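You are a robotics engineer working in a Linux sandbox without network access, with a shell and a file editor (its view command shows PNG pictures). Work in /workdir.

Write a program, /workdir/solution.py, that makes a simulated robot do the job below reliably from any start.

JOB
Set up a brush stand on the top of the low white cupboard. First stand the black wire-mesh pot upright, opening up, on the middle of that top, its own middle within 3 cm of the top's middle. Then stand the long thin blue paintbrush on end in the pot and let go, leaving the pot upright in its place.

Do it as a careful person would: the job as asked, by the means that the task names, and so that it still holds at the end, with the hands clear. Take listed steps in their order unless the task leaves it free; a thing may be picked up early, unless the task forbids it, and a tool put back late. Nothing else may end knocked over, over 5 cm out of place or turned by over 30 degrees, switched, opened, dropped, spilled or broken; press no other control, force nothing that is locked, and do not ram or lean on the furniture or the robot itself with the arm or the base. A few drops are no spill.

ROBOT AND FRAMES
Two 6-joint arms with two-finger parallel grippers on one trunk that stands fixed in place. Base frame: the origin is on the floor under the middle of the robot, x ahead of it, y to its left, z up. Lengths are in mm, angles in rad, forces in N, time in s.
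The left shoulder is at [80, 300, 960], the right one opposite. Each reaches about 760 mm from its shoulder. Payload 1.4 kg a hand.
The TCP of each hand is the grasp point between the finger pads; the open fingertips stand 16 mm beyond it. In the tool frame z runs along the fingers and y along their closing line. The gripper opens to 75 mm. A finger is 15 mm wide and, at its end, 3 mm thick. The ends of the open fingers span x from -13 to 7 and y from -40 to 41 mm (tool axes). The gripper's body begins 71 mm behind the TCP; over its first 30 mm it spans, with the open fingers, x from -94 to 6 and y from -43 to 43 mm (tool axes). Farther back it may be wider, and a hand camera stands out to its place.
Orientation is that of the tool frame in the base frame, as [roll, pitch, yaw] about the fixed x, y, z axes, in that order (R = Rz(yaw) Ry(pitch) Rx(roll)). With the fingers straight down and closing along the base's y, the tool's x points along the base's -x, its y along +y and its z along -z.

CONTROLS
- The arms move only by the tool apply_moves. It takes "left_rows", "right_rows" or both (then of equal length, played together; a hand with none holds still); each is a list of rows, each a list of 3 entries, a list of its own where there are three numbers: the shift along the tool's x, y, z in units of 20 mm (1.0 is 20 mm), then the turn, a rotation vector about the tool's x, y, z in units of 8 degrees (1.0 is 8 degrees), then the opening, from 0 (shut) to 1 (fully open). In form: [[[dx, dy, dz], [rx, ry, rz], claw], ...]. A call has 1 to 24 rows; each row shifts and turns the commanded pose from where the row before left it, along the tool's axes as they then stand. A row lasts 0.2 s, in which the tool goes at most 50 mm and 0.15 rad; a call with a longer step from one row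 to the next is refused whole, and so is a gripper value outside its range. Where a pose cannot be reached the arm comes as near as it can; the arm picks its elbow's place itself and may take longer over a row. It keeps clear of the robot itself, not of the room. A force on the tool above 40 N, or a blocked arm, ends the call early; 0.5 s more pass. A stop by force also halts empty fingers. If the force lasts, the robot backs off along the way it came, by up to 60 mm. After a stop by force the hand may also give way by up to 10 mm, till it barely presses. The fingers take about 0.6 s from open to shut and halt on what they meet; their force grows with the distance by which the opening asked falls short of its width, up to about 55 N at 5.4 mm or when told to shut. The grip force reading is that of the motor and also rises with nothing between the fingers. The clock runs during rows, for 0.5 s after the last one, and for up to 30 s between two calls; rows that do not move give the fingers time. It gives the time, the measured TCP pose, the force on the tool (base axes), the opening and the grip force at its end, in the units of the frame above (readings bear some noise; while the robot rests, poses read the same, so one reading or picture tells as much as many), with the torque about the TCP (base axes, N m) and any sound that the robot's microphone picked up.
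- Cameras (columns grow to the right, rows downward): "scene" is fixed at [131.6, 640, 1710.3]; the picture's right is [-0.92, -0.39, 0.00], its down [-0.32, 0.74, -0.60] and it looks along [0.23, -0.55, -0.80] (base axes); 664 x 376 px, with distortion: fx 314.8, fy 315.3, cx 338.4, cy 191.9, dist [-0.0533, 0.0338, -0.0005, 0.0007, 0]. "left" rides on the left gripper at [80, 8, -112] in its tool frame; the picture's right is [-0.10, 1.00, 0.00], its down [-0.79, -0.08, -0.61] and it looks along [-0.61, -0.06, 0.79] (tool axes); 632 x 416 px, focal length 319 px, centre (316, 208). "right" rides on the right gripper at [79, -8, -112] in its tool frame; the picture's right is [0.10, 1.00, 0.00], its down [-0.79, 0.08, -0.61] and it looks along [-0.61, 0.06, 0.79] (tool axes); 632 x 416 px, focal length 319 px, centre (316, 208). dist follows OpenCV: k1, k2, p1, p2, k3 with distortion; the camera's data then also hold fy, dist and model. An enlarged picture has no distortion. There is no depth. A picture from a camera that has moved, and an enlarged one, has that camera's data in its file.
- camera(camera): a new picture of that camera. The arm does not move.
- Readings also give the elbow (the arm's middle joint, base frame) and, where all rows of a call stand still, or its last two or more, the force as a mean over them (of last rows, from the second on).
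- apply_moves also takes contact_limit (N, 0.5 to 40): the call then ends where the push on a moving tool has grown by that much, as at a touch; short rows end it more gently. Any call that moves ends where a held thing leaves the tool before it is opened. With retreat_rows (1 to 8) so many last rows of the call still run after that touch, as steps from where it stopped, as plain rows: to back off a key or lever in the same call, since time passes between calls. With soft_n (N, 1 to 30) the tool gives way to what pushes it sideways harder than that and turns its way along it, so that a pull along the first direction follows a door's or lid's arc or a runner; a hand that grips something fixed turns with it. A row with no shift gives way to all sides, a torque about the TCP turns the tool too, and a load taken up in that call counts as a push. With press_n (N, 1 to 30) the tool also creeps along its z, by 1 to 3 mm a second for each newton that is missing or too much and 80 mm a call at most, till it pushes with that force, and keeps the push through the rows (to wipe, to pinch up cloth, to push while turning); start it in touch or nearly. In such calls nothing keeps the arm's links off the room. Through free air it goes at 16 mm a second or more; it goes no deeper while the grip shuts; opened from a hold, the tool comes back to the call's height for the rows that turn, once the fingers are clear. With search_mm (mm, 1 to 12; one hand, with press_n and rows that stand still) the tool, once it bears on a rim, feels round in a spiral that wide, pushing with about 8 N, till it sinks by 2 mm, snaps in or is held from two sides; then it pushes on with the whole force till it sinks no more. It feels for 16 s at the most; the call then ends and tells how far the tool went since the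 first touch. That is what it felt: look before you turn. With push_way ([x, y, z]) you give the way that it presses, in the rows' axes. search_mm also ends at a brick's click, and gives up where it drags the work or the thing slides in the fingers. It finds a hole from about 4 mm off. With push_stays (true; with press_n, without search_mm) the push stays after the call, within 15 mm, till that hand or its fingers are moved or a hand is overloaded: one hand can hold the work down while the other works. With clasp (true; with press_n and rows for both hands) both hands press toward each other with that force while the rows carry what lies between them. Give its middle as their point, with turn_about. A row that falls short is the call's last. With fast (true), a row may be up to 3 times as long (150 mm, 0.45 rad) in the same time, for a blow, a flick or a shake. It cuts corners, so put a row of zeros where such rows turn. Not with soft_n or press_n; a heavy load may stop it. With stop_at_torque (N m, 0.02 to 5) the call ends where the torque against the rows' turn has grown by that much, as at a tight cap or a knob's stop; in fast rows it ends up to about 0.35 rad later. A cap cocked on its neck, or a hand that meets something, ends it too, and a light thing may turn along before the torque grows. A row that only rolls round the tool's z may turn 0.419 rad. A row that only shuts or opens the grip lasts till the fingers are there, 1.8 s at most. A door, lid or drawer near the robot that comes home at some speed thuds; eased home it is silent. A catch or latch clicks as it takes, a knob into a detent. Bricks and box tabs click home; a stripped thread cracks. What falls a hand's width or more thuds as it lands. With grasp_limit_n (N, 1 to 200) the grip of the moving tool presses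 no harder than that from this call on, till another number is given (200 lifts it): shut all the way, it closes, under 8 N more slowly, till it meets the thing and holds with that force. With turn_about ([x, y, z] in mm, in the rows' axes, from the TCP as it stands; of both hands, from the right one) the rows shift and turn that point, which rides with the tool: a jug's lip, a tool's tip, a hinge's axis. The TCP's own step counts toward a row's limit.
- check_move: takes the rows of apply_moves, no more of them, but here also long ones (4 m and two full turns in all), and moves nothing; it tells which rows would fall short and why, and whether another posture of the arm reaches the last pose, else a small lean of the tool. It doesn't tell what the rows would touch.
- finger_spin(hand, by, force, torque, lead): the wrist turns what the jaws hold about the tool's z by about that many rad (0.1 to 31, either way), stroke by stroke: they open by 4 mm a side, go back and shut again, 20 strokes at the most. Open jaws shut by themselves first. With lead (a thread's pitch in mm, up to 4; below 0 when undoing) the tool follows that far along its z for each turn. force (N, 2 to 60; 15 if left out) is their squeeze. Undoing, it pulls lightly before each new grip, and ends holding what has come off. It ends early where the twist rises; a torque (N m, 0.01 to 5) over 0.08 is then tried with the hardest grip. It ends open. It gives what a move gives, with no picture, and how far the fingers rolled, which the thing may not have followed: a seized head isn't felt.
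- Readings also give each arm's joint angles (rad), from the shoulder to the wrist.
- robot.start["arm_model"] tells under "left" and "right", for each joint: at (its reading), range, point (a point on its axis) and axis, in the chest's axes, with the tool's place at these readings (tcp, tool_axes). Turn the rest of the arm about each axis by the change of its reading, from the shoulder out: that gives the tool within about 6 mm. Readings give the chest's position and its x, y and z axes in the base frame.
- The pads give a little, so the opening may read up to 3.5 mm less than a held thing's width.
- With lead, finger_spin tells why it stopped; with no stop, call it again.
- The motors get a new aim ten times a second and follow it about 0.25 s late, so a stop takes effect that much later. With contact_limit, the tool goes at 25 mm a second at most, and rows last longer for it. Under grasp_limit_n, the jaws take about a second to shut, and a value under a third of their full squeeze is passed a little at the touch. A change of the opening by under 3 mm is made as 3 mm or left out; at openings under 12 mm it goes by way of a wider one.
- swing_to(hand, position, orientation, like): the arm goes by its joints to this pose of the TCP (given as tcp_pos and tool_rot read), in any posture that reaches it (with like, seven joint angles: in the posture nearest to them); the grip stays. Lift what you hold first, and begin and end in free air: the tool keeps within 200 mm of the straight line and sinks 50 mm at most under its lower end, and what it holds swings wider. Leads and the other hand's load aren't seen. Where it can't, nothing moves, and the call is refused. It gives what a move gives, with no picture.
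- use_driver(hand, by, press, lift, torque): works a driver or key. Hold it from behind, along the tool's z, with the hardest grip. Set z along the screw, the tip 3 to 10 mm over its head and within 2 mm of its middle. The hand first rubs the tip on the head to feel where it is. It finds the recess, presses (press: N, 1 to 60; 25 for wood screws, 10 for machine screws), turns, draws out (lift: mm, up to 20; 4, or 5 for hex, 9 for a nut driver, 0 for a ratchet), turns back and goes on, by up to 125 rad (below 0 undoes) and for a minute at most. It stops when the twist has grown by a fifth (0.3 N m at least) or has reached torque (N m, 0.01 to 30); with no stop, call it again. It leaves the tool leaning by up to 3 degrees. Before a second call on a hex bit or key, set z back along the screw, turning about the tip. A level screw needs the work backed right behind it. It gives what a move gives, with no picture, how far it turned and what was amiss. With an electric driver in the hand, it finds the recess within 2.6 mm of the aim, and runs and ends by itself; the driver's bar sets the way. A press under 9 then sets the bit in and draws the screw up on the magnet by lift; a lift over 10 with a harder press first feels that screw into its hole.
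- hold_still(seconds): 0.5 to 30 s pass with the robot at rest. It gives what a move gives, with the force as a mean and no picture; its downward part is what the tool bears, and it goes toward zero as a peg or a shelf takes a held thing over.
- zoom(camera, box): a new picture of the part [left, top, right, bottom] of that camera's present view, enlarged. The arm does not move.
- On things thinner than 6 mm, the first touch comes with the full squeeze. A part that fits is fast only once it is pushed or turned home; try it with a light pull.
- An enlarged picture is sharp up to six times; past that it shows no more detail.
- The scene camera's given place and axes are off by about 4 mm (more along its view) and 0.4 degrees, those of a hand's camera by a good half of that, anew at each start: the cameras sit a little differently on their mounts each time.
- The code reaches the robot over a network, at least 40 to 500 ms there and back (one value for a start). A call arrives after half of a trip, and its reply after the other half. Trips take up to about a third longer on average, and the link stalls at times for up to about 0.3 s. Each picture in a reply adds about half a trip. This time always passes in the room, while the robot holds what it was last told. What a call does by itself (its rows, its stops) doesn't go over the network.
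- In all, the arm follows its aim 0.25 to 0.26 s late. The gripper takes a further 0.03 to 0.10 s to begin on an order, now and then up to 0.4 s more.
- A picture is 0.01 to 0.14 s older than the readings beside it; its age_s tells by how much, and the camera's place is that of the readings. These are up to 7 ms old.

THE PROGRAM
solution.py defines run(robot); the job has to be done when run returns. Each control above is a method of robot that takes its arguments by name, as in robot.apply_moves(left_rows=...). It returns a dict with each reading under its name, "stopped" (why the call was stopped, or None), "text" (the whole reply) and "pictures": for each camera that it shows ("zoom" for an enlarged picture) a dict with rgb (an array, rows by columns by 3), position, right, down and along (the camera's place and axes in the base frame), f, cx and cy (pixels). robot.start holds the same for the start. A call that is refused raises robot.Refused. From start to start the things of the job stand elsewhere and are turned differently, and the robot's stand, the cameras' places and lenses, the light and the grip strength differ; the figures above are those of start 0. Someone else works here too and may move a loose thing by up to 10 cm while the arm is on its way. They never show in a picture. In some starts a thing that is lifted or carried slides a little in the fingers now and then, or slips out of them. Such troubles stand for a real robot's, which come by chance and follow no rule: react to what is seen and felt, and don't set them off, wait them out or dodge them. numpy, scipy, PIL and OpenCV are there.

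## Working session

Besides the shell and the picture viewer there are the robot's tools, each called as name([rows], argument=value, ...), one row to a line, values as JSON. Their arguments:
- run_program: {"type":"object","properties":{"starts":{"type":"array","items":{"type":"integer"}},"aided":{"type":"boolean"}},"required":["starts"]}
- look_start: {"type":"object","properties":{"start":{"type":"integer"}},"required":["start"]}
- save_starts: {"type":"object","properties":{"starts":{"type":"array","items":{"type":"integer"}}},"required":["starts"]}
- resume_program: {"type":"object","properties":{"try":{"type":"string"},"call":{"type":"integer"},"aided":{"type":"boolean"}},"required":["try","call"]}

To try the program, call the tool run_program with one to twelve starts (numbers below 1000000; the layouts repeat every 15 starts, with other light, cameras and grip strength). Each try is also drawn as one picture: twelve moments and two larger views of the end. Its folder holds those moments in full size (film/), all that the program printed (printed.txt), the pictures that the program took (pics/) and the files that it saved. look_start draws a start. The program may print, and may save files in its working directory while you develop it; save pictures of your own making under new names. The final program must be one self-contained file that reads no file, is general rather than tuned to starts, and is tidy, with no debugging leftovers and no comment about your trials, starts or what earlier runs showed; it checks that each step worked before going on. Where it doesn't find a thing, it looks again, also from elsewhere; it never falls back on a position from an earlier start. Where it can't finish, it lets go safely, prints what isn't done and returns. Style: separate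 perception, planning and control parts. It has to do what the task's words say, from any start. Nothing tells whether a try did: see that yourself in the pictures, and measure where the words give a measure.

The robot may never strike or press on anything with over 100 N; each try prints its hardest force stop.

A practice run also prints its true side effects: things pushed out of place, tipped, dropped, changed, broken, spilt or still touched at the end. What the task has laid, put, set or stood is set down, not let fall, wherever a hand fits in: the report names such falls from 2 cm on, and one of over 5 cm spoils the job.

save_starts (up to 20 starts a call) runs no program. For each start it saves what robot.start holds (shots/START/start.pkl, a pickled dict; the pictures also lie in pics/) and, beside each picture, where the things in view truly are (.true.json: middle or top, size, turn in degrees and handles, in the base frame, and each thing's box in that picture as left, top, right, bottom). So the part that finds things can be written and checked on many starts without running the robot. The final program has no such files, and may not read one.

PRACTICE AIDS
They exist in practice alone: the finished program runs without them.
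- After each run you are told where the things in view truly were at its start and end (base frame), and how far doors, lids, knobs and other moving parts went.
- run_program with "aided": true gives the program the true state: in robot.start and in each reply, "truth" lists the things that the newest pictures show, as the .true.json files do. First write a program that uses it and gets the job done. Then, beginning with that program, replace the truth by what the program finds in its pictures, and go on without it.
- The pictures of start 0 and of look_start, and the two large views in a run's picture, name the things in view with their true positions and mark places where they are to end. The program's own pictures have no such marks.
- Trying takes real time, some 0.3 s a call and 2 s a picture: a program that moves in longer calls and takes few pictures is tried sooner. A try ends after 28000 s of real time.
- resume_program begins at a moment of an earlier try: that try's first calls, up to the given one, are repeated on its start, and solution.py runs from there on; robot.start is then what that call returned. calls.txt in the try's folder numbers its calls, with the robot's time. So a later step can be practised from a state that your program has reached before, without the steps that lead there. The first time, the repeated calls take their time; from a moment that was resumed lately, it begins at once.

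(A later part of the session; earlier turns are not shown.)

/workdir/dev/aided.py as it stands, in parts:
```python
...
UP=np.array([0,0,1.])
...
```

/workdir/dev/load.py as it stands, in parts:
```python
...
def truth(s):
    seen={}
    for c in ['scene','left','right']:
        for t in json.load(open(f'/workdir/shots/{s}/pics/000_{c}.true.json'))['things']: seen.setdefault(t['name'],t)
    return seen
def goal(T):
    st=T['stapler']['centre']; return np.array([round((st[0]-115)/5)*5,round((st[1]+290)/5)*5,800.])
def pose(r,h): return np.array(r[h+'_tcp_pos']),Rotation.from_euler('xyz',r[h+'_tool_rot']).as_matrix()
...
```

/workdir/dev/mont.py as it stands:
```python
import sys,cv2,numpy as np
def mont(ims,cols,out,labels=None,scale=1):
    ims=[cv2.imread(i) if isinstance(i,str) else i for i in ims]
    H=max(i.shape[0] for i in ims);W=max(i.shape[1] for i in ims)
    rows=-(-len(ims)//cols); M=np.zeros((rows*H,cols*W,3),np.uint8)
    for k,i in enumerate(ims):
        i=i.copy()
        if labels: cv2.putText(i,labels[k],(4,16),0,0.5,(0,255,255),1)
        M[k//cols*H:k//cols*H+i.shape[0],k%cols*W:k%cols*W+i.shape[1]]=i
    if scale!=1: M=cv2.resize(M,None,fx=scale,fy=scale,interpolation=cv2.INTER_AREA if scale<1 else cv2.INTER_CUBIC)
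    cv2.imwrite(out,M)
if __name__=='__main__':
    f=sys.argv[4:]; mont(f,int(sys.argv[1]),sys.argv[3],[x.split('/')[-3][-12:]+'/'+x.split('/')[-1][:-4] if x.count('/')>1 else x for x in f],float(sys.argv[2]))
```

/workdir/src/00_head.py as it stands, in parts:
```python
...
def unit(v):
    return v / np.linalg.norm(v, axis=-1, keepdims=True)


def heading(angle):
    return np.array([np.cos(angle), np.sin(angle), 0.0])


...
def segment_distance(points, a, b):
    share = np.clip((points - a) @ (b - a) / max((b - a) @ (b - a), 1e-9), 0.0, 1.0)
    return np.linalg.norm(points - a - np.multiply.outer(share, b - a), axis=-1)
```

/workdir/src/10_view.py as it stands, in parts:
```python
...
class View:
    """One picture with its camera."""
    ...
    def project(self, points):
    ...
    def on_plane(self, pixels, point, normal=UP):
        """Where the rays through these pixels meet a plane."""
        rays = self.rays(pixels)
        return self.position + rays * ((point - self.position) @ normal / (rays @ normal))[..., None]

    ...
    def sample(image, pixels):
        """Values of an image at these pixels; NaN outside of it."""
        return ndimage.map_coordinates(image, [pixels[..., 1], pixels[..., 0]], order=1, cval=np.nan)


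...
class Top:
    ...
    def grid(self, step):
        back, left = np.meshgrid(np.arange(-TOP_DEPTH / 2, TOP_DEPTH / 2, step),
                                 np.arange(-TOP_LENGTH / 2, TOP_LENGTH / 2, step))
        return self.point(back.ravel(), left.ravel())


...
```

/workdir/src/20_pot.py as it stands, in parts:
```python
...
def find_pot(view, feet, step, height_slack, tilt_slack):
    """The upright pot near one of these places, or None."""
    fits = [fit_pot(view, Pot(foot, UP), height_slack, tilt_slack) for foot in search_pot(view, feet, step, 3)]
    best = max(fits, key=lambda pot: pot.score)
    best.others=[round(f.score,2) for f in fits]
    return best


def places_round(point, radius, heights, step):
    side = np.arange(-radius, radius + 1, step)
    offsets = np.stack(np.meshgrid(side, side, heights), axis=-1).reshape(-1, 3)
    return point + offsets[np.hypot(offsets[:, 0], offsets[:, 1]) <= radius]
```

```bash
cd /workdir && cat dev/base.py dev/aided.py dev/load.py dev/t_pot.py dev/showlog.py
```

```text
import numpy as np, cv2, pickle
from scipy.spatial.transform import Rotation as Rot
from scipy.optimize import least_squares
def unit(v):
    v=np.asarray(v,float); return v/np.linalg.norm(v)
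def rv(v): return Rot.from_rotvec(v).as_matrix()
def tool_R(az,tilt,roll=0.0):
    return rv([0,0,az])@rv([0,-tilt,0])@rv([0,0,roll])@np.diag([-1.,1,-1])
class Kin:
    def __init__(s,start,hand):
        m=start['arm_model'][hand]; c=np.array(start['chest position'])
        s.at=np.array(m['at']); s.rng=np.array(m['range']); s.pt=np.array(m['point'])+c; s.ax=np.array(m['axis'])
        s.tcp=np.array(m['tcp'])+c; s.R0=Rot.from_matrix(np.array(m['tool_axes']).T).as_matrix()
        s.idx=[i for i in range(7) if np.linalg.norm(s.ax[i])>0]
    def fk(s,q,full=False):
        R=np.eye(3); t=np.zeros(3); P=[];A=[]
        for i in s.idx:
            P.append(R@s.pt[i]+t);A.append(R@unit(s.ax[i]))
            Ri=rv(unit(s.ax[i])*(q[i]-s.at[i])); t=t+R@(s.pt[i]-Ri@s.pt[i]); R=R@Ri
        if full: return R@s.tcp+t,R@s.R0,np.array(P),np.array(A)
        return R@s.tcp+t,R@s.R0
    def ik(s,p,R,q0=None):
        q=np.array(s.at if q0 is None else q0,float)
        for _ in range(100):
            p1,R1,P,A=s.fk(q,True)
            e=np.r_[p-p1,200*Rot.from_matrix(R@R1.T).as_rotvec()]
            if np.linalg.norm(e)<0.05: break
            J=np.vstack([np.cross(A,p1-P).T,200*A.T])
            d=np.linalg.solve(J.T@J+100*np.eye(6),J.T@e)
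            d*=min(1,0.3/np.abs(d).max())
            q[s.idx]+=d; q=np.clip(q,s.rng[:,0],s.rng[:,1])
        return q,np.linalg.norm(e)
np.set_printoptions(precision=1,suppress=True,linewidth=150)
LOG=[];CALLS=[]
UP=np.array([0,0,1.])
def pose(r,h): return np.array(r[h+'_tcp_pos']),Rot.from_euler('xyz',r[h+'_tool_rot']).as_matrix()
def hd(a): return np.array([np.cos(a),np.sin(a),0])
class Arm:
    def __init__(s,robot,hand):
        s.robot=robot;s.h=hand;s.K=Kin(robot.start,hand);s.r=robot.start;s.claw=1.0
        s.axis=s.K.pt[0]*[1,1,0]
    @property
    def pose(s): return pose(s.r,s.h)
    @property
    def q(s): return np.array(s.r[s.h+'_joint angles'])
    def az(s,p): return np.arctan2(p[1]-s.axis[1],p[0]-s.axis[0])
    def send(s,rows,**k):
        for i in range(0,len(rows),24):
            s.r=s.robot.apply_moves(**{s.h+'_rows':rows[i:i+24]},**k)
            CALLS.append((s.h,rows[i:i+24],k,{a:b for a,b in s.r.items() if a not in('truth','pictures')}))
            extra=[l for l in s.r['text'].split('\n') if l.split(':')[0].replace('left_','').replace('right_','') not in ('time_s','tcp_pos','tool_rot','ft_force','torque','width','finger_force','joint angles','elbow','chest position','chest axes') and 'joints allow' not in l and 'mean force' not in l]
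            if extra: print('   >>',extra)
            if s.r['stopped']: break
    def go(s,p,R=None,step=30,astep=0.1,joint=False,tol=None,tag='',**k):
        p=np.array(p,float); p0,R0=s.pose
        if R is None: R=R0
        w=Rot.from_matrix(R0.T@R).as_rotvec()
        n=int(max(1,np.ceil(np.linalg.norm(p-p0)/step),np.ceil(np.linalg.norm(w)/astep)))
        if joint:
            q0,_=s.K.ik(p0,R0,s.q); q1,e=s.K.ik(p,R,s.K.at); 
            if e>1: print('IK miss',e)
            n=max(n,int(np.ceil(np.abs(q1-q0).max()/astep)))+1
            P=[s.K.fk(q0+(q1-q0)*i/n) for i in range(n+1)]
        else: P=[(p0+(p-p0)*i/n,R0@rv(w*i/n)) for i in range(n+1)]
        rows=[[list(A.T@(b-a)/20),list(np.degrees(Rot.from_matrix(A.T@B).as_rotvec())/8),s.claw] for (a,A),(b,B) in zip(P,P[1:])]
        s.send(rows,**k); a,B=s.pose
        print(s.h,tag,'t',s.r['time_s'],'to',p,'err',a-p,np.degrees(Rot.from_matrix(B@R.T).as_rotvec()),'F',s.r[s.h+'_ft_force'],'w',s.r[s.h+'_width'],s.r['stopped'] or '')
        if tol:
            for _ in range(2):
                if np.linalg.norm(s.pose[0]-p)>tol: s.go(p,R,tag=' fix')
    def grip(s,mm,n=1,**k):
        s.claw=mm/75; s.send([[[0,0,0],[0,0,0],s.claw]]*n,**k)
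        print(s.h,'grip',mm,'t',s.r['time_s'],s.pose[0],'w',s.r[s.h+'_width'],'f',s.r[s.h+'_finger_force'],'F',s.r[s.h+'_ft_force'],s.r['stopped'] or '')
def run(robot):
    try: job(robot)
    finally: pickle.dump(LOG,open('log.pkl','wb')); pickle.dump(({a:b for a,b in robot.start.items() if a!='pictures'},CALLS),open('calls.pkl','wb'))
def job(robot):
    st=robot.start; L=Arm(robot,'left'); Ra=Arm(robot,'right'); T={t['name']:t for t in st['truth']}
    def pic(c,tag):
        r=robot.camera(camera=c); T.update({t['name']:t for t in r['truth']})
        LOG.append(dict(tag=tag,cam=c,pic=r['pictures'][c],truth=dict(T),left=L.r,right=Ra.r))
    def zoom(P,mm,tag):
        cam=st['pictures']['scene']; d=np.array(P)-cam['position']; z=d@cam['along']
        c=np.array([d@cam['right'],d@cam['down']])/z*cam['f']+[cam['cx'],cam['cy']]; h=mm*cam['f']/z
        r=robot.zoom(camera='scene',box=[int(max(0,c[0]-h*1.76)),int(max(0,c[1]-h)),int(min(664,c[0]+h*1.76)),int(min(376,c[1]+h))])
        LOG.append(dict(tag=tag,cam='zoom',pic=r['pictures']['zoom'],truth=dict(T),left=L.r,right=Ra.r))
    rad=np.radians
    L.go([240,300,940],tool_R(0,0)); L.go(L.axis+hd(rad(70))*190+UP*970,tool_R(rad(70),0),joint=True)
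    pic('scene','survey')
    s=T['stapler']['centre']; g=np.array([s[0]-115,s[1]+290,800.])
    zoom(g+[-20,-180,0],270,'half'); zoom(T['fine brush']['centre'],140,'brush')
    Ra.go(Ra.pose[0]*[1,1,0]+UP*965+[-10,0,0],tool_R(0,rad(10)))
    for k in range(3):
        pot=np.array(T['pen pot']['centre'])*[1,1,0]; az=Ra.az(pot)
        Ra.claw=1
        Ra.go(pot-hd(az)*110+UP*970,tool_R(az,rad(30)),joint=True,tag='look'); pic('right','potlook')
        if np.linalg.norm(pot[:2]-T['pen pot']['centre'][:2])>3: print('MOVED',T['pen pot']); continue
        tilt=rad(58); Ra.claw=44/75
        pin=pot-hd(az+np.pi/2)*36
        Ra.go(pin+UP*940,tool_R(az,tilt),tol=3,tag='pre'); pic('right','potpre')
        if np.linalg.norm(pot[:2]-T['pen pot']['centre'][:2])>3: print('MOVED',T['pen pot']); continue
        break
    Ra.go(pin+UP*893,tool_R(az,tilt),step=12,tol=2.5,tag='down')
    Ra.grip(0,grasp_limit_n=25); pic('right','potshut'); print(T['pen pot'])
    p=Ra.pose[0]; Ra.go(p+UP*30,step=10,tag='lift',tol=6); pic('right','potlift'); print(T['pen pot'])
    az=Ra.az(g); pin=g*[1,1,0]-hd(az+np.pi/2)*35
    Ra.go(pin+UP*(p[2]+30),tool_R(az,tilt),step=20,tol=3,tag='carry'); pic('right','potcarry'); print(T['pen pot'])
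    Ra.go(pin+UP*(p[2]-1),tool_R(az,tilt),step=6,tag='set',tol=5)
    Ra.grip(36); Ra.go(Ra.pose[0]+UP*65,step=12)
    Ra.claw=1;Ra.go(g-hd(az)*130+UP*170,tool_R(az,rad(35))); pic('right','potdone'); print(T['pen pot'],g)
    for attempt in range(3):
      for k in range(3):
        br=np.array(T['fine brush']['centre'])*[1,1,0]; yaw=rad(T['fine brush']['yaw'])
        gp=br+hd(yaw)*27; az=Ra.az(gp); roll=(yaw-az+np.pi)%(2*np.pi)-np.pi
        flip=abs(roll)>rad(112)
        if flip: roll-=np.sign(roll)*np.pi; gp=br; az=Ra.az(gp)
        for t in (0,5,10,15,20,25,30):
            R=tool_R(az,rad(t),roll)
            if all(Ra.K.ik(gp+UP*z+hd(az)*10,R)[1]<1 for z in(815,870)): break
        print('roll',np.degrees(roll),'tilt',t,'flip',flip); Ra.claw=1
        lp=gp-hd(az+roll)*80+UP*950
        for t2 in (0,5,10,15,20,25,30,35,40):
            R2=tool_R(Ra.az(lp),rad(t2),np.clip(roll+az-Ra.az(lp),-1.95,1.95))
            if Ra.K.ik(lp+hd(az)*10,R2)[1]<1: break
        Ra.go(lp,R2,joint=True,tag='over'); pic('right','brushlook')
        if np.linalg.norm(br[:2]-T['fine brush']['centre'][:2])>3: print('MOVED',T['fine brush']); continue
        Ra.claw=32/75
        Ra.go(gp+UP*860,R,tol=2.5,tag='hover',joint=True); pic('right','brushhover')
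        if np.linalg.norm(br[:2]-T['fine brush']['centre'][:2])>3: print('MOVED',T['fine brush']); Ra.go(gp+UP*930); continue
        break
      Ra.go(gp+UP*828,R,step=10,tag='near')
      for i in range(9):
        z=Ra.pose[0][2]; Ra.go(Ra.pose[0]-UP*7,tag='step')
        if z-Ra.pose[0][2]<1.5: break
      Ra.grip(0,grasp_limit_n=25); pic('right','brushshut'); p=Ra.pose[0]
      Ra.go(Ra.pose[0]+UP*60,step=12,tag='lift'); pic('right','brushlift'); print(T['fine brush'])
      if not flip: break
      R=tool_R(Ra.az(p),0,np.sign(roll)*rad(105))
      Ra.go(Ra.pose[0],R,joint=True); Ra.go(p,R,step=8,tol=3); print(T['fine brush']); Ra.grip(30); Ra.go(Ra.pose[0]+UP*100); pic('right','laid'); print(T['fine brush'])
    pot=np.array(T['pen pot']['centre'])*[1,1,0]
    b=unit((L.axis+[0,60,0]-g)*[1,1,0]); w=g+b*190+UP*170
    az=Ra.az(pot)
    Ra.go(Ra.axis+hd(Ra.az(Ra.pose[0]))*400+UP*980,tool_R(Ra.az(Ra.pose[0]),rad(25),roll/2),joint=True)
    L.go(L.axis+hd(0)*220+UP*960,tool_R(0,rad(15)),joint=True)
    L.go(w,tool_R(np.arctan2(-b[1],-b[0]),rad(42)),joint=True); pic('left','watch0')
    al=rad(t)*np.cos(roll)
    def at(tip,lean):
        R=tool_R(az,np.pi/2-rad(lean)+al); h=tool_R(az,np.pi/2-rad(lean))[:,0]
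        return tip-h*140-R[:,2]*11,R
    Ra.go(*at(pot+UP*935-hd(az)*90,10),joint=True)
    Ra.go(*at(pot+UP*925,10),tol=3,tag='above'); pic('left','above'); pic('right','above'); print(T['fine brush'])
    Ra.go(*at(pot+UP*865-hd(az)*5,15),step=10,tag='mid'); pic('left','mid'); print(T['fine brush'])
    Ra.go(*at(pot+UP*812-hd(az)*15,22),step=8,tag='in'); pic('left','in'); pic('right','in'); print(T['fine brush'])
    Ra.grip(40); Ra.go(Ra.pose[0]-Ra.pose[1][:,2]*90,step=15); pic('left','end')
    Ra.claw=1;Ra.go(g-hd(az)*130+UP*170,tool_R(az,rad(35))); pic('right','end'); print(T['fine brush'],T['pen pot'])
import glob,pickle,json,sys,time
sys.path.insert(0,'/workdir/dev')
from mont import mont
for _f in sorted(glob.glob('/workdir/src/[0-3]*.py')): exec(compile(open(_f).read(),_f,'exec'))
np.set_printoptions(precision=1,suppress=True,linewidth=200,sign=' ')
def truth(s):
    seen={}
    for c in ['scene','left','right']:
        for t in json.load(open(f'/workdir/shots/{s}/pics/000_{c}.true.json'))['things']: seen.setdefault(t['name'],t)
    return seen
def goal(T):
    st=T['stapler']['centre']; return np.array([round((st[0]-115)/5)*5,round((st[1]+290)/5)*5,800.])
def pose(r,h): return np.array(r[h+'_tcp_pos']),Rotation.from_euler('xyz',r[h+'_tool_rot']).as_matrix()
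def drawpot(im,v,p):
    for q in v.project(pot_outline(p.foot[None],p.axis,v.position,40)[0][0]): cv2.circle(im,(int(q[0]*16),int(q[1]*16)),12,(0,255,0),-1,cv2.LINE_AA,4)
def bgr(v): return v.rgb[...,::-1].astype(np.uint8).copy()
exec(open('/workdir/dev/load.py').read())
ims=[];lab=[]
for run in sys.argv[1:]:
    L=pickle.load(open(run+'/log.pkl','rb'))
    for l in L:
        if not(l['tag'].startswith('pot') or l['tag'] in('watch0','above','mid','in','end','survey','half')): continue
        if l['cam']=='right' and l['tag'] in('above','in'): continue
        v=View(l['pic']); T=l['truth']['pen pot']; foot=np.array(T['centre'])-49*UP; t0=time.time()
        if l['cam'] in('scene','zoom'): p=find_pot(v,Top(goal(l['truth']),0).grid(4),4,0.3,0.003)
        elif l['tag']=='potlook': p=find_pot(v,places_round(foot,130,np.arange(-30,31,6),5),5,12,0.05)
        else: p=find_pot(v,places_round(foot,45,np.arange(-28,29,4),4),4,12,0.05)
        print(run[-8:],l['cam'],l['tag'].ljust(9),'mouth err',p.mouth-foot-98*UP,'lean',np.degrees(p.axis[:2]),'true tilt',T['tilt'],[float(o) for o in p.others],*p.info,f'{time.time()-t0:.1f}s')
        im=bgr(v); drawpot(im,v,p); ims.append(im); lab.append(run[-7:]+l['cam']+l['tag'])
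mont(ims[:30],6,'/tmp/a.png',lab,0.5)
import sys,pickle; sys.path.insert(0,'/workdir/dev')
from mont import mont
L=pickle.load(open(sys.argv[1]+'/log.pkl','rb'))
if len(sys.argv)>4: L=[l for l in L if any(t in l['cam']+':'+l['tag'] for t in sys.argv[4:])]
mont([l['pic']['rgb'][...,::-1] for l in L],int(sys.argv[2]),'/tmp/a.png',[l['cam']+':'+l['tag'] for l in L],float(sys.argv[3]))
```

```bash
cd /workdir && cat dev/mont.py && python dev/t_pot.py runs/005_start0 runs/005_start6 && python dev/showlog.py runs/005_start0 5 0.55 && cp /tmp/a.png /tmp/b.png; nproc
```

```text
import sys,cv2,numpy as np
def mont(ims,cols,out,labels=None,scale=1):
    ims=[cv2.imread(i) if isinstance(i,str) else i for i in ims]
    H=max(i.shape[0] for i in ims);W=max(i.shape[1] for i in ims)
    rows=-(-len(ims)//cols); M=np.zeros((rows*H,cols*W,3),np.uint8)
    for k,i in enumerate(ims):
        i=i.copy()
        if labels: cv2.putText(i,labels[k],(4,16),0,0.5,(0,255,255),1)
        M[k//cols*H:k//cols*H+i.shape[0],k%cols*W:k%cols*W+i.shape[1]]=i
    if scale!=1: M=cv2.resize(M,None,fx=scale,fy=scale,interpolation=cv2.INTER_AREA if scale<1 else cv2.INTER_CUBIC)
    cv2.imwrite(out,M)
if __name__=='__main__':
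    f=sys.argv[4:]; mont(f,int(sys.argv[1]),sys.argv[3],[x.split('/')[-3][-12:]+'/'+x.split('/')[-1][:-4] if x.count('/')>1 else x for x in f],float(sys.argv[2]))
5_start0 scene survey    mouth err [ 4.   5.3  0. ] lean [-0.1 -0. ] true tilt 0 [0.87, 0.88, 0.27] [ 40  34  30] [ 40  39  39] 1.1s
5_start0 zoom half      mouth err [ 3.3  6.8  0.1] lean [-0.  -0.1] true tilt 0 [0.94, 0.94, 0.94] [ 40  32  31] [ 40  35  35] 0.9s
5_start0 right potlook   mouth err [ 0.7 -2.8  3.9] lean [-0.5 -1.2] true tilt 0 [0.98, 0.97, 0.98] [ 40  40  35] [ 40  40  37] 1.0s
5_start0 right potpre    mouth err [-0.6 -2.   4.1] lean [ 0.2 -1.5] true tilt 0 [0.64, 0.61, 0.73] [  0  40  11] [  0  40  12] 0.6s
5_start0 right potshut   mouth err [ 41.5  12.   11.5] lean [-2.3 -5.1] true tilt 3 [0.55, 0.66, 0.31] [  7  26  17] [ 13  26  37] 0.9s
5_start0 right potlift   mouth err [ 14.9  11.2  10.4] lean [-4.2 -3.6] true tilt 2 [0.69, 0.65, 0.79] [  0  29  27] [  0  31  40] 0.9s
5_start0 right potcarry  mouth err [  4.3  30.3  10.4] lean [-1.5 -1. ] true tilt 2 [0.68, 0.77, 0.73] [  1  27  26] [  4  27  39] 0.9s
5_start0 right potdone   mouth err [ 0.5 -0.6  6.4] lean [ 0.7 -1.4] true tilt 0 [0.98, 0.98, 0.98] [ 40  40  38] [ 40  40  40] 0.6s
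5_start0 left watch0    mouth err [ 3.2 -0.6 -1. ] lean [-0.1 -2.4] true tilt 0 [0.98, 0.99, 0.98] [ 40  40  39] [ 40  40  40] 0.6s
5_start0 left above     mouth err [ 3.1 -0.6 -0.9] lean [-0.1 -2.4] true tilt 0 [0.99, 0.99, 0.98] [ 40  40  39] [ 40  40  40] 0.6s
5_start0 left mid       mouth err [ 3.4 -0.6 -0.9] lean [-0.  -2.4] true tilt 0 [0.98, 0.98, 0.98] [ 40  39  39] [ 40  40  40] 0.6s
5_start0 left in        mouth err [ 3.  -0.5 -0.9] lean [-0.1 -2.3] true tilt 0 [0.98, 0.98, 0.98] [ 40  39  39] [ 40  40  40] 0.6s
5_start0 left end       mouth err [ 3.2 -0.4 -1. ] lean [-0.3 -2.2] true tilt 0 [0.97, 0.98, 0.98] [ 40  38  40] [ 40  40  40] 0.6s
5_start0 right end       mouth err [ 0.6 -0.9  5.9] lean [ 0.5 -1.7] true tilt 0 [0.96, 0.96, 0.96] [ 40  38  37] [ 40  40  40] 0.6s
5_start6 scene survey    mouth err [-2.9 -5.   0. ] lean [ 0. -0.] true tilt 0 [1.0, 1.0, 0.44] [ 40  40  40] [ 40  40  40] 1.4s
5_start6 zoom half      mouth err [-4.  -1.3  0.3] lean [ 0.1 -0.2] true tilt 0 [0.98, 0.98, 0.25] [ 40  38  40] [ 40  40  40] 1.1s
5_start6 right potlook   mouth err [  1.4   9.5  12.1] lean [-3.6 -2.9] true tilt 0 [0.99, 0.99, 0.53] [ 40  40  39] [ 40  40  40] 1.4s
5_start6 right potpre    mouth err [-2.4  4.2 12.9] lean [-2.6 -1.9] true tilt 0 [0.77, 0.83, 0.7] [  0  40  18] [  0  40  19] 0.8s
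5_start6 right potshut   mouth err [ 31.5  38.2  22.6] lean [-2.9 -1.2] true tilt 1 [0.43, 0.77, 0.56] [  7  21  26] [ 15  21  33] 1.1s
5_start6 right potlift   mouth err [ 21.7  27.4  17.9] lean [-3.4  2.2] true tilt 15 [0.48, 0.45, 0.51] [ 10  25   8] [ 26  25  33] 1.0s
5_start6 right potcarry  mouth err [  3.2  24.2  19.6] lean [-3.5 -2.5] true tilt 15 [0.68, 0.43, 0.61] [ 10  28  17] [ 15  29  37] 0.9s
5_start6 right potdone   mouth err [-5.9 16.  17.7] lean [-0.1 -4.1] true tilt 0 [0.97, 0.97, 0.96] [ 40  38  37] [ 40  40  39] 0.5s
5_start6 left watch0    mouth err [  1.4   4.  -15.2] lean [ 3.2 -1.2] true tilt 0 [0.99, 0.99, 0.99] [ 40  40  39] [ 40  40  40] 0.5s
5_start6 left above     mouth err [  1.2   4.1 -15. ] lean [ 3.3 -1.3] true tilt 0 [0.99, 0.99, 0.99] [ 40  40  39] [ 40  40  40] 0.5s
5_start6 left mid       mouth err [  1.5   3.9 -15.1] lean [ 3.4 -1.3] true tilt 0 [0.98, 0.98, 0.98] [ 40  39  39] [ 40  40  40] 0.6s
5_start6 left in        mouth err [  2.2   4.9 -15.2] lean [ 3.2 -1.2] true tilt 0 [0.98, 0.98, 0.98] [ 40  39  39] [ 40  40  40] 0.5s
5_start6 left end       mouth err [  1.5   4.9 -15. ] lean [ 3.6 -1.4] true tilt 0 [0.98, 0.98, 0.98] [ 40  39  39] [ 40  40  40] 0.5s
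5_start6 right end       mouth err [-6.2 17.6 17.3] lean [ 0.2 -3.8] true tilt 0 [0.96, 0.96, 0.96] [ 40  37  38] [ 40  40  40] 0.6s
2
```

View /tmp/b.png

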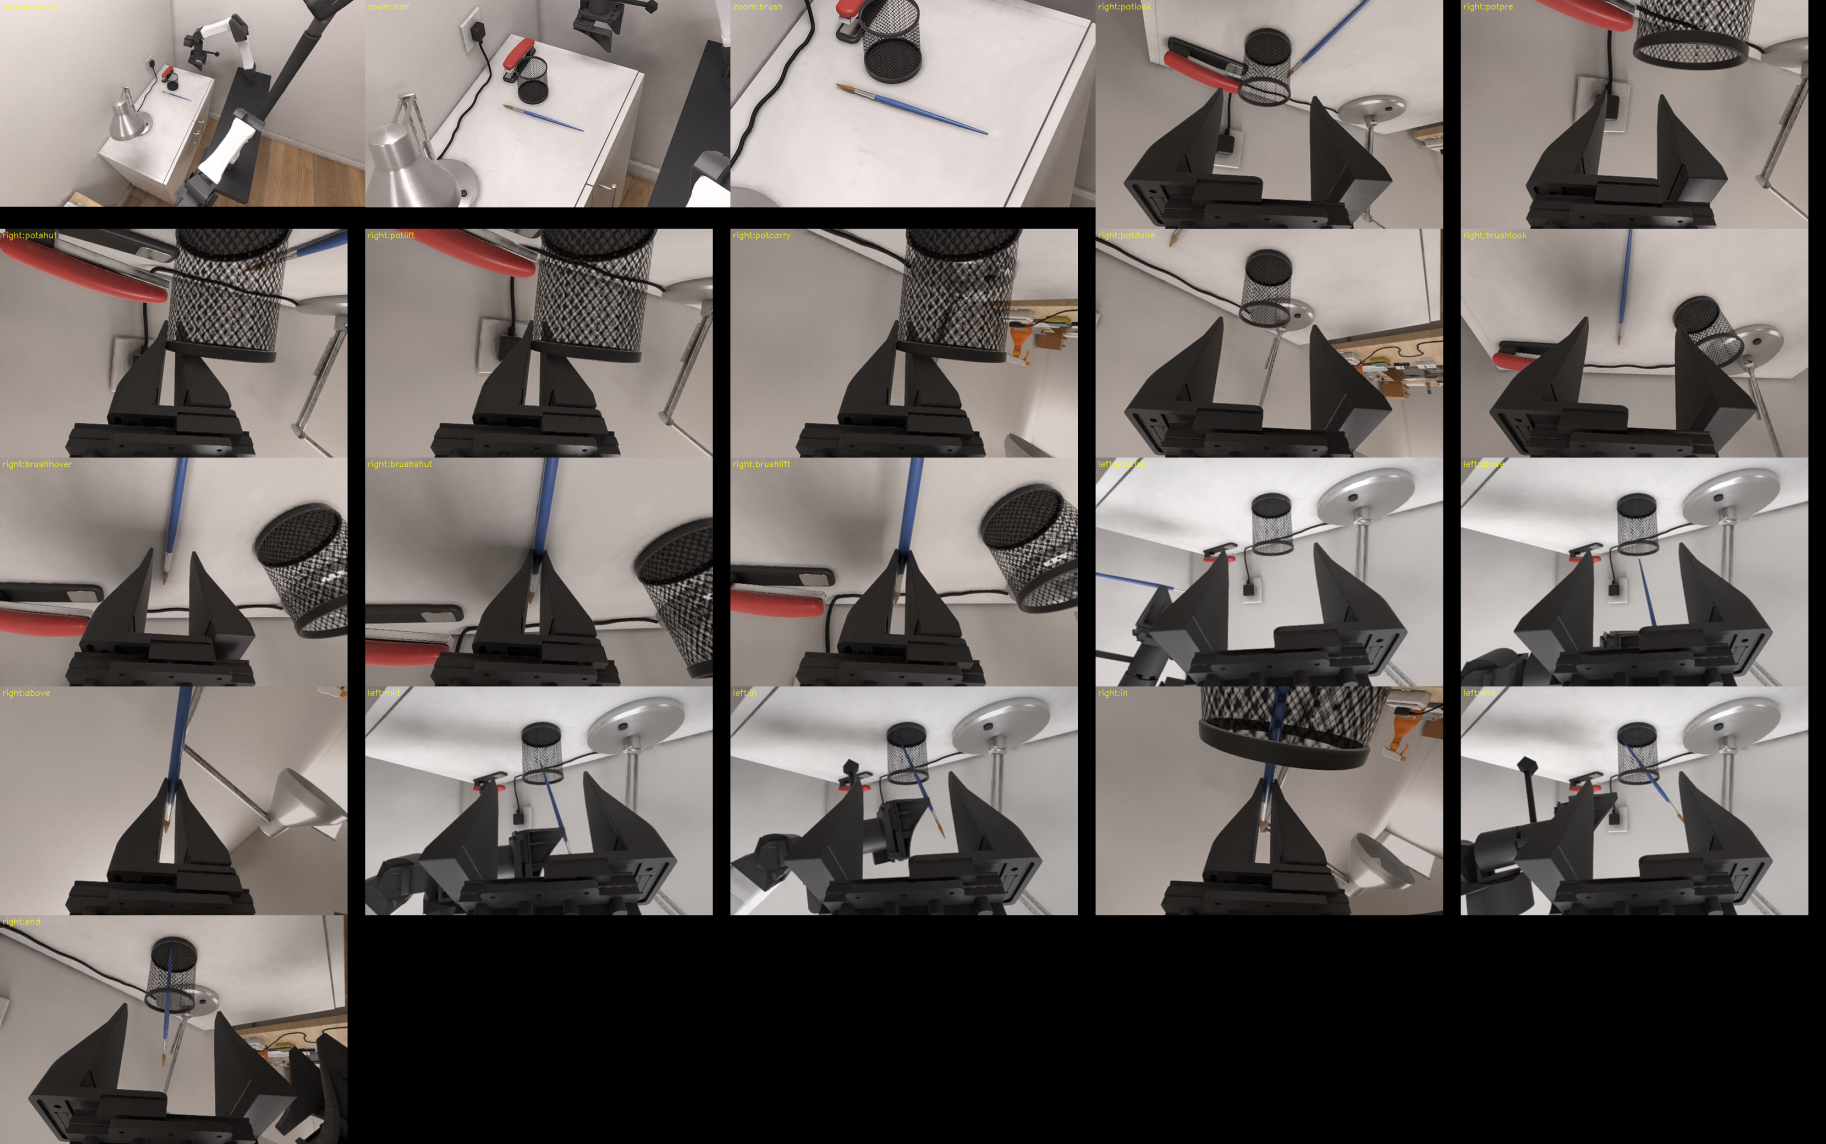

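```bash
cd /workdir && cat > /tmp/t1.py <<'E'
exec(open('/workdir/dev/load.py').read())
for s in (0,2,6,7,8):
    L=pickle.load(open(f'runs/005_start{s}/log.pkl','rb'))
    d={l['cam']+':'+l['tag']:l for l in L}
    l=d['right:potdone']; v=View(l['pic']); foot=np.array(l['truth']['pen pot']['centre'])-49*UP
    p=find_pot(v,places_round(foot,45,np.arange(-28,29,4),4),4,12,0.05); e=p.mouth-foot-98*UP
    l=d['left:above']; T=l['truth']['fine brush']; P,R=pose(l['right'],'right')
    print(s,T)
    yaw,tilt=np.radians([T['yaw'],T['tilt']]); ax=heading(yaw)*np.cos(tilt)+UP*np.sin(tilt)
    tip=np.array(T['centre'])-112.5*ax
    print('  tip in read tool',R.T@(tip-P),'axis',np.degrees(R.T@ax),' pot err in tool',R.T@e,' residual',R.T@(tip+e-P))
st=pickle.load(open('shots/0/start.pkl','rb'))
for k,v in st['arm_model']['left'].items(): print(k,v)
for s in range(15):
    T=truth(s); g=goal(T); b=T['fine brush']; c=np.array(b['centre']); h=heading(np.radians(b['yaw']))
    print(s,g[:2],'pot',(np.array(T['pen pot']['centre'])-g)[:2],'brush',(c-g)[:2],b['yaw'],'dist goal',round(float(segment_distance(g,c-112*h,c+112*h))))
E
python /tmp/t1.py; cat runs/005_start6/printed.txt | head -60
```

```text
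0 {'name': 'fine brush', 'centre': [532.0, 111.0, 1023.0], 'size': [225.0, 9.0, 10.0], 'yaw': 49.0, 'tilt': 79, 'foot_top_z': [912.0, 1135.0]}
  tip in read tool [147.8  -6.4 -21.3] axis [-55.6   1.5  13.8]  pot err in tool [-6.4 -0.7  0.3]  residual [141.4  -7.2 -21. ]
2 {'name': 'fine brush', 'centre': [554.0, 129.0, 1043.0], 'size': [225.0, 9.0, 10.0], 'yaw': 41.0, 'tilt': 87, 'foot_top_z': [931.0, 1155.0]}
  tip in read tool [ 135.3   13.4    5.7] axis [-57.2   0.1  -3.5]  pot err in tool [ 15.9 -11.1  -4. ]  residual [ 151.1    2.3    1.7]
6 {'name': 'fine brush', 'centre': [495.0, 103.0, 1011.0], 'size': [225.0, 9.0, 10.0], 'yaw': 52.0, 'tilt': 73, 'foot_top_z': [902.0, 1121.0]}
  tip in read tool [162.1 -11.6   1.4] axis [-56.9   2.2   6.6]  pot err in tool [-18.7  15.5   3.5]  residual [ 143.4    3.9    4.9]
7 {'name': 'fine brush', 'centre': [523.0, 115.0, 1021.0], 'size': [225.0, 9.0, 10.0], 'yaw': 21.0, 'tilt': 78, 'foot_top_z': [910.0, 1132.0]}
  tip in read tool [ 152.2   10.5    7.1] axis [-57.1  -4.3   1.1]  pot err in tool [-6.8  9.9 -0.7]  residual [ 145.4   20.4    6.4]
8 {'name': 'fine brush', 'centre': [570.0, 169.0, 1034.0], 'size': [225.0, 9.0, 10.0], 'yaw': 38.0, 'tilt': 81, 'foot_top_z': [922.0, 1146.0]}
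  tip in read tool [ 140.6    7.4   11.9] axis [-57.3  -0.5  -1.7]  pot err in tool [ 1.7  0.1 -2.2]  residual [ 142.2    7.5    9.6]
at [-0.00419, 0.46583, 0.0, 1.62769, 1.04737, 1.57656, -0.00401]
range [[-2.58309, 3.01942], [-1.53589, 2.05949], [0.0, 0.0], [0.03491, 3.05433], [-1.53589, 1.53589], [0.03491, 3.10669], [-2.05949, 2.05949]]
point [[60.0, 300.0, -40.9], [80.0, 300.1, 0.0], [80.0, 300.1, 0.0], [198.6, 300.6, 235.9], [440.8, 301.6, 165.5], [480.4, 301.7, 91.6], [440.9, 301.8, 56.2]]
axis [[0.0, 0.0, -1.0], [-0.0042, 1.0, 0.0], [0.0, 0.0, 0.0], [-0.0042, 1.0, 0.0], [-0.0042, 1.0, 0.0], [1.0, 0.0042, 0.0007], [-0.0006, -0.0058, 1.0]]
slides [False, False, False, False, False, False, False]
tcp [397.0, 302.5, -74.8]
tool_axes [[-1.0, -0.0001, -0.0006], [-0.0001, 1.0, 0.0058], [0.0006, 0.0058, -1.0]]
0 [ 515.  100.] pot [  33. -207.] brush [ -27. -137.] 1.0 dist goal 137
1 [ 565.  100.] pot [  5. -86.] brush [-136. -148.] -58.0 dist goal 194
2 [ 565.  100.] pot [ -61. -270.] brush [ -79. -130.] 179.0 dist goal 131
3 [ 515.  100.] pot [ -55. -241.] brush [-127. -113.] 154.0 dist goal 157
4 [ 515.  100.] pot [  33. -208.] brush [ -97. -311.] 177.0 dist goal 316
5 [ 515.  100.] pot [   6. -301.] brush [-116. -286.] 72.0 dist goal 197
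6 [ 465.  100.] pot [  -6. -339.] brush [-176. -224.] -77.0 dist goal 232
7 [ 515.  100.] pot [  31. -269.] brush [ -99. -200.] -119.0 dist goal 112
8 [ 565.  150.] pot [  18. -271.] brush [ -89. -308.] 90.0 dist goal 215
9 [ 565.  100.] pot [  -1. -114.] brush [-159. -185.] 108.0 dist goal 209
10 [ 515.   50.] pot [ -72. -231.] brush [-161. -289.] -89.0 dist goal 241
11 [ 465.  150.] pot [  55. -134.] brush [-112. -213.] -105.0 dist goal 134
12 [ 515.  150.] pot [ -48. -120.] brush [-150. -296.] 110.0 dist goal 268
13 [ 515.   50.] pot [  76. -135.] brush [-146. -217.] -87.0 dist goal 185
14 [ 465.  150.] pot [   0. -287.] brush [ -99. -172.] -87.0 dist goal 121
left  t 2.0 to [240. 300. 940.] err [ 3.  -0.6 -1.3] [ 0.  -0.3 -0.2] F [4.6, 0.4, 1.7] w 75.0 
left  t 5.6 to [125.2 478.7 970. ] err [-4.4 -0.1  1.3] [0.  0.4 0.2] F [1.9, -1.5, -0.7] w 75.0 
right  t 8.8 to [ 298.4 -299.8  965. ] err [-0.8  1.1 -3.8] [0.4 0.7 0.2] F [1.9, -2.1, -2.1] w 75.0 
right look t 10.7 to [ 350.3 -255.6  970. ] err [ 0.1 -0.7  3.4] [-0.4 -0.1 -0.2] F [5.6, -0.1, 2.4] w 75.0 
right pre t 13.2 to [ 464.4 -274.6  940. ] err [ 1.7 -0.7  7.9] [-0.  -0.7 -0. ] F [-2.7, 1.6, 1.4] w 44.0 
right  fix t 14.2 to [ 464.4 -274.6  940. ] err [-0.2 -0.3 -2.3] [ 0.  -0.3 -0.2] F [-0.1, -0.1, 3.1] w 44.0 
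right down t 16.5 to [ 464.4 -274.6  893. ] err [ 0.8 -0.2 -1.1] [0.1 0.2 0.2] F [0.2, 1.0, 3.1] w 44.0 
right grip 0 t 19.4 [ 466.5 -274.   893.1] w 11.8 f 22.7 F [-0.4, 0.1, -0.3] 
{'name': 'pen pot', 'centre': [457.0, -243.0, 849.0], 'size': [80.0, 80.0, 98.0], 'yaw': 46.0, 'tilt': 1, 'foot_top_z': [800.0, 899.0]}
right lift t 21.9 to [ 466.5 -274.   923.1] err [ -9.8   0.1 -17.6] [-0.1  3.3 -0.1] F [0.3, -0.5, -5.0] w 6.2 
right  fix t 23.0 to [ 466.5 -274.   923.1] err [-2.1  0.1 -1.5] [-0.2  0.8 -0.2] F [-1.2, -1.4, -3.5] w 5.9 
{'name': 'pen pot', 'centre': [469.0, -238.0, 876.0], 'size': [80.0, 80.0, 98.0], 'yaw': 35.0, 'tilt': 15, 'foot_top_z': [815.0, 937.0]}
right carry t 28.1 to [489.6  75.1 923.1] err [ 5.4 -6.7 10.1] [-0.3 -2.2 -0.4] F [-5.0, -5.7, -0.9] w 5.9 
right  fix t 29.2 to [489.6  75.1 923.1] err [ 0.6  0.6 -1. ] [-0.7 -0.4  0.3] F [-2.5, -2.9, -0.4] w 5.9 
{'name': 'pen pot', 'centre': [476.0, 100.0, 874.0], 'size': [80.0, 80.0, 98.0], 'yaw': 72.0, 'tilt': 15, 'foot_top_z': [813.0, 935.0]}
right set t 31.8 to [489.6  75.1 892.1] err [ 2.2  4.5 13.3] [ 0.4 -0.6  0.1] F [2.2, -0.4, 1.5] w 5.9 
right  fix t 32.9 to [489.6  75.1 892.1] err [ 5.   5.7 13.4] [ 2.2 -2.1 -0.1] F [2.3, 3.2, 4.2] w 5.9 
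right  fix t 34.0 to [489.6  75.1 892.1] err [ 5.   5.1 12.4] [ 2.1 -1.8  0.2] F [-0.9, 0.1, 4.3] w 5.9 
right grip 36 t 35.3 [492.3  78.6 900.9] w 36.1 f 0.1 F [-1.2, -0.7, 3.3] 
right  t 37.4 to [492.3  78.6 965.9] err [ -6.9  -4.3 -36.5] [-3.3  3.9  0.3] F [0.4, 0.0, -2.7] w 36.1 
right  t 39.2 to [372.5   8.6 970. ] err [5.6 1.  4.7] [0.1 0.  0.1] F [-1.3, -2.2, -2.9] w 75.0 
{'name': 'pen pot', 'centre': [476.0, 96.0, 849.0], 'size': [80.0, 80.0, 98.0], 'yaw': 60.0, 'tilt': 0, 'foot_top_z': [800.0, 898.0]} [465. 100. 800.]
roll -109.47586966316062 tilt 0 flip False
right over t 44.9 to [277.1 -72.4 950. ] err [-4.   2.3  1.3] [ 0.5 -0.9  0.5] F [0.1, 0.1, -0.7] w 75.0 
right hover t 47.6 to [ 295.1 -150.3  860. ] err [-1.4 -3.9  3.3] [-0.5  0.3 -0.6] F [1.2, -0.8, 0.2] w 43.1 
right  fix t 48.7 to [ 295.1 -150.3  860. ] err [ 3.3 -1.2  2.4] [ 0.3 -0.7 -0.4] F [-0.7, 0.0, 3.2] w 31.9 
right  fix t 49.9 to [ 295.1 -150.3  860. ] err [-0.6  1.3 -0.9] [-0.1 -0.2  0.3] F [0.9, -0.1, 0.7] w 31.9 
right near t 52.1 to [ 295.1 -150.3  828. ] err [-0.8  0.8  0. ] [-0.1  0.3  0.1] F [-0.8, 0.3, 2.0] w 31.9 
right step t 53.2 to [ 294.3 -149.5  821. ] err [ 0.4  0.8 -0.3] [ 0.1  0.  -0. ] F [0.0, -0.2, 2.0] w 31.9 
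right step t 54.3 to [ 294.7 -148.7  813.7] err [0.4 0.1 5.8] [ 0.  -0.1 -0. ] F [1.0, 0.5, 9.3] w 31.9 
right grip 0 t 56.6 [ 303.1 -144.9  819.2] w 7.8 f 39.9 F [-0.5, -1.3, 6.7] 
right lift t 59.0 to [ 303.1 -144.9  879.2] err [-10.   -5.5 -13.6] [-1.3  3.1 -0.1] F [-0.9, 1.2, -4.0] w 7.8 
{'name': 'fine brush', 'centre': [286.0, -126.0, 851.0], 'size': [225.0, 9.0, 10.0], 'yaw': -75.0, 'tilt': 9, 'foot_top_z': [845.0, 857.0]}
right  t 62.9 to [396.9 -83.8 980. ] err [-1.3 -2.3  5.4] [ 0.2 -0.4 -0.4] F [-4.7, -1.4, -2.3] w 7.8 
   >> ['the left forearm leant on something, up to 18 N', 'stops so far: 1', 'stopped in row 12 (left hand): the arm was blocked; the commanded pose is now the measured one']
left  t 66.1 to [280.2 300.2 960. ] err [-18.   74.9  10.5] [-0.4  2.3 19.8] F [-0.7, -1.0, -1.1] w 75.0 stopped in row 12 (left hand): the arm was blocked; the commanded pose is now the measured one
   >> ['stops so far: 1']
left  t 69.4 to [305.2 202.7 970. ] err [-0.4  1.6 -0.2] [-0.   0.5  0.8] F [4.1, 0.8, 3.2] w 75.0 
   >> ['stops so far: 1']
right  t 74.1 to [ 420.6   43.2 1074.8] err [ 2.3 -0.6 -4. ] [-0.3  0.9 -0.3] F [4.5, 4.8, 0.4] w 7.8 
   >> ['stops so far: 1']
right above t 75.5 to [ 485.8  105.3 1064.8] err [-4.7 -0.8  8.2] [ 1.  -0.7  0.3] F [-6.4, -6.2, -2.5] w 7.8 
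   >> ['stops so far: 1']
right  fix t 76.6 to [ 485.8  105.3 1064.8] err [ 0.1 -0.4 -1.6] [-0.4 -0.1 -0.1] F [-3.9, -3.0, -3.3] w 7.8 
{'name': 'fine brush', 'centre': [495.0, 103.0, 1011.0], 'size': [225.0, 9.0, 10.0], 'yaw': 52.0, 'tilt': 73, 'foot_top_z': [902.0, 1121.0]}
   >> ['stops so far: 1']
right mid t 80.1 to [ 490.9  110.2 1003.1] err [0.6 2.  6.2] [ 0.1 -0.5  0. ] F [2.1, 0.2, 0.3] w 7.8 
{'name': 'fine brush', 'centre': [499.0, 107.0, 958.0], 'size': [225.0, 9.0, 10.0], 'yaw': 50.0, 'tilt': 69, 'foot_top_z': [851.0, 1065.0]}
   >> ['stops so far: 1']
right in t 83.1 to [495.7 114.8 945.9] err [-0.2  0.3  8.1] [ 1.  -1.3  0. ] F [-3.5, -4.0, 3.1] w 7.8 
{'name': 'fine brush', 'centre': [498.0, 107.0, 905.0], 'size': [225.0, 9.0, 10.0], 'yaw': 48.0, 'tilt': 61, 'foot_top_z': [804.0, 1006.0]}
   >> ['stops so far: 1']
right grip 40 t 85.6 [495.2 114.4 949.4] w 39.8 f 0.1 F [-3.6, -3.0, 0.7] 
   >> ['stops so far: 1']
right  t 87.6 to [434.5  56.3 981.7] err [  3.6   1.7 -11.1] [-1.3  1.3 -0.2] F [4.0, 5.4, -0.5] w 39.8 
   >> ['stops so far: 1']
right  t 90.3 to [370.8  10.4 970. ] err [-1.6 -2.5  4.5] [ 0.9 -0.5  0.2] F [1.7, 0.4, 1.1] w 75.0 
{'name': 'fine brush', 'centre': [502.0, 111.0, 897.0], 'size': [225.0, 9.0, 10.0], 'yaw': 45.0, 'tilt': 54, 'foot_top_z': [803.0, 992.0]} {'name': 'pen pot', 'centre': [476.0, 95.0, 849.0], 'size': [80.0, 80.0, 98.0], 'yaw': 60.0, 'tilt': 0, 'foot_top_z': [800.0, 898.0]}
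```

```bash
cd /workdir && cat > src/30_brush.py <<'E'


@dataclass
class Brush:
    """A brush by the end of its handle and the direction from there to its bristles."""
    end: np.ndarray
    axis: np.ndarray

    def at(self, distance):
        return self.end + np.multiply.outer(distance, self.axis)

    @property
    def middle(self):
        return self.at(BRUSH_LENGTH / 2)


def tints(view):
    """How blue and how brown each pixel is, with the light's own colour taken out."""
    light = np.median(view.rgb[view.grey > 0.6 * view.white], axis=0)
    red, green, blue = cv2.GaussianBlur(view.rgb / light.astype(np.float32), (0, 0), 0.7).transpose(2, 0, 1)
    level = red + blue + 0.25
    return (blue - red) / level, np.minimum(red - blue, 3 * (green - blue)) / level


def straight_run(points, tolerance):
    """The line along which most of the points lie, as a point and a direction; or None."""
    if len(points) < 12:
        return None
    pairs = points[np.random.default_rng(0).integers(len(points), size=(300, 2))]
    pairs = pairs[np.linalg.norm(pairs[:, 0] - pairs[:, 1], axis=1) > 3 * tolerance]
    if not len(pairs):
        return None

    def near(centre, direction):
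        return np.linalg.norm(np.cross(points - centre, direction), axis=1) < tolerance

    centre, direction = max(((a, unit(b - a)) for a, b in pairs), key=lambda line: near(*line).sum())
    for _ in range(3):
        close = points[near(centre, direction)]
        centre = close.mean(axis=0)
        direction = np.linalg.svd(close - centre, full_matrices=False)[2][0]
    return centre, direction
E
cat > /tmp/t2.py <<'E'
exec(open('/workdir/dev/load.py').read())
import matplotlib; matplotlib.use('Agg'); import matplotlib.pyplot as plt
fig,axs=plt.subplots(5,3,figsize=(18,10))
for i,s in enumerate((0,2,6,7,8)):
    L=pickle.load(open(f'runs/005_start{s}/log.pkl','rb'))
    d={}
    for l in L: d.setdefault(l['cam']+':'+l['tag'],l)
    for j,k in enumerate(['zoom:brush','right:brushlook','right:brushhover']):
        l=d[k]; v=View(l['pic']); T=l['truth']['fine brush']; c=np.array(T['centre']); a=heading(np.radians(T['yaw']))
        b,br=tints(v); px=np.argwhere(b>0.1)[:,::-1]; P=v.on_plane(px,c); P=P[np.linalg.norm(P-c,axis=1)<150]
        c2,a2=straight_run(P,6); a2*=np.sign(a2@a); c2=c2+a2*((c-c2)@a2)
        S=np.arange(-140,140.); U=np.arange(-8,8.1,0.5); G=v.project(c2+S[:,None,None]*a2+U[:,None]*np.cross(UP,a2))
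        ax=axs[i,j]; ax.plot(S+112.5,np.clip((v.sample(b,G)-0.03)/0.2,0,1).sum(1)*.5,'b',S+112.5,np.clip((v.sample(br,G)-.05)/0.2,0,1).sum(1)*.5,'r',S+112.5,10*v.sample(b,G).max(1),'c',S+112.5,10*v.sample(br,G).max(1),'m'); ax.grid(); ax.set_title(f'{s} {k}')
plt.tight_layout(); plt.savefig('/tmp/a.png',dpi=80)
E
python /tmp/t2.py
```

```text
Traceback (most recent call last):
  File "/tmp/t2.py", line 2, in <module>
    import matplotlib; matplotlib.use('Agg'); import matplotlib.pyplot as plt
    ^^^^^^^^^^^^^^^^^
ModuleNotFoundError: No module named 'matplotlib'
```

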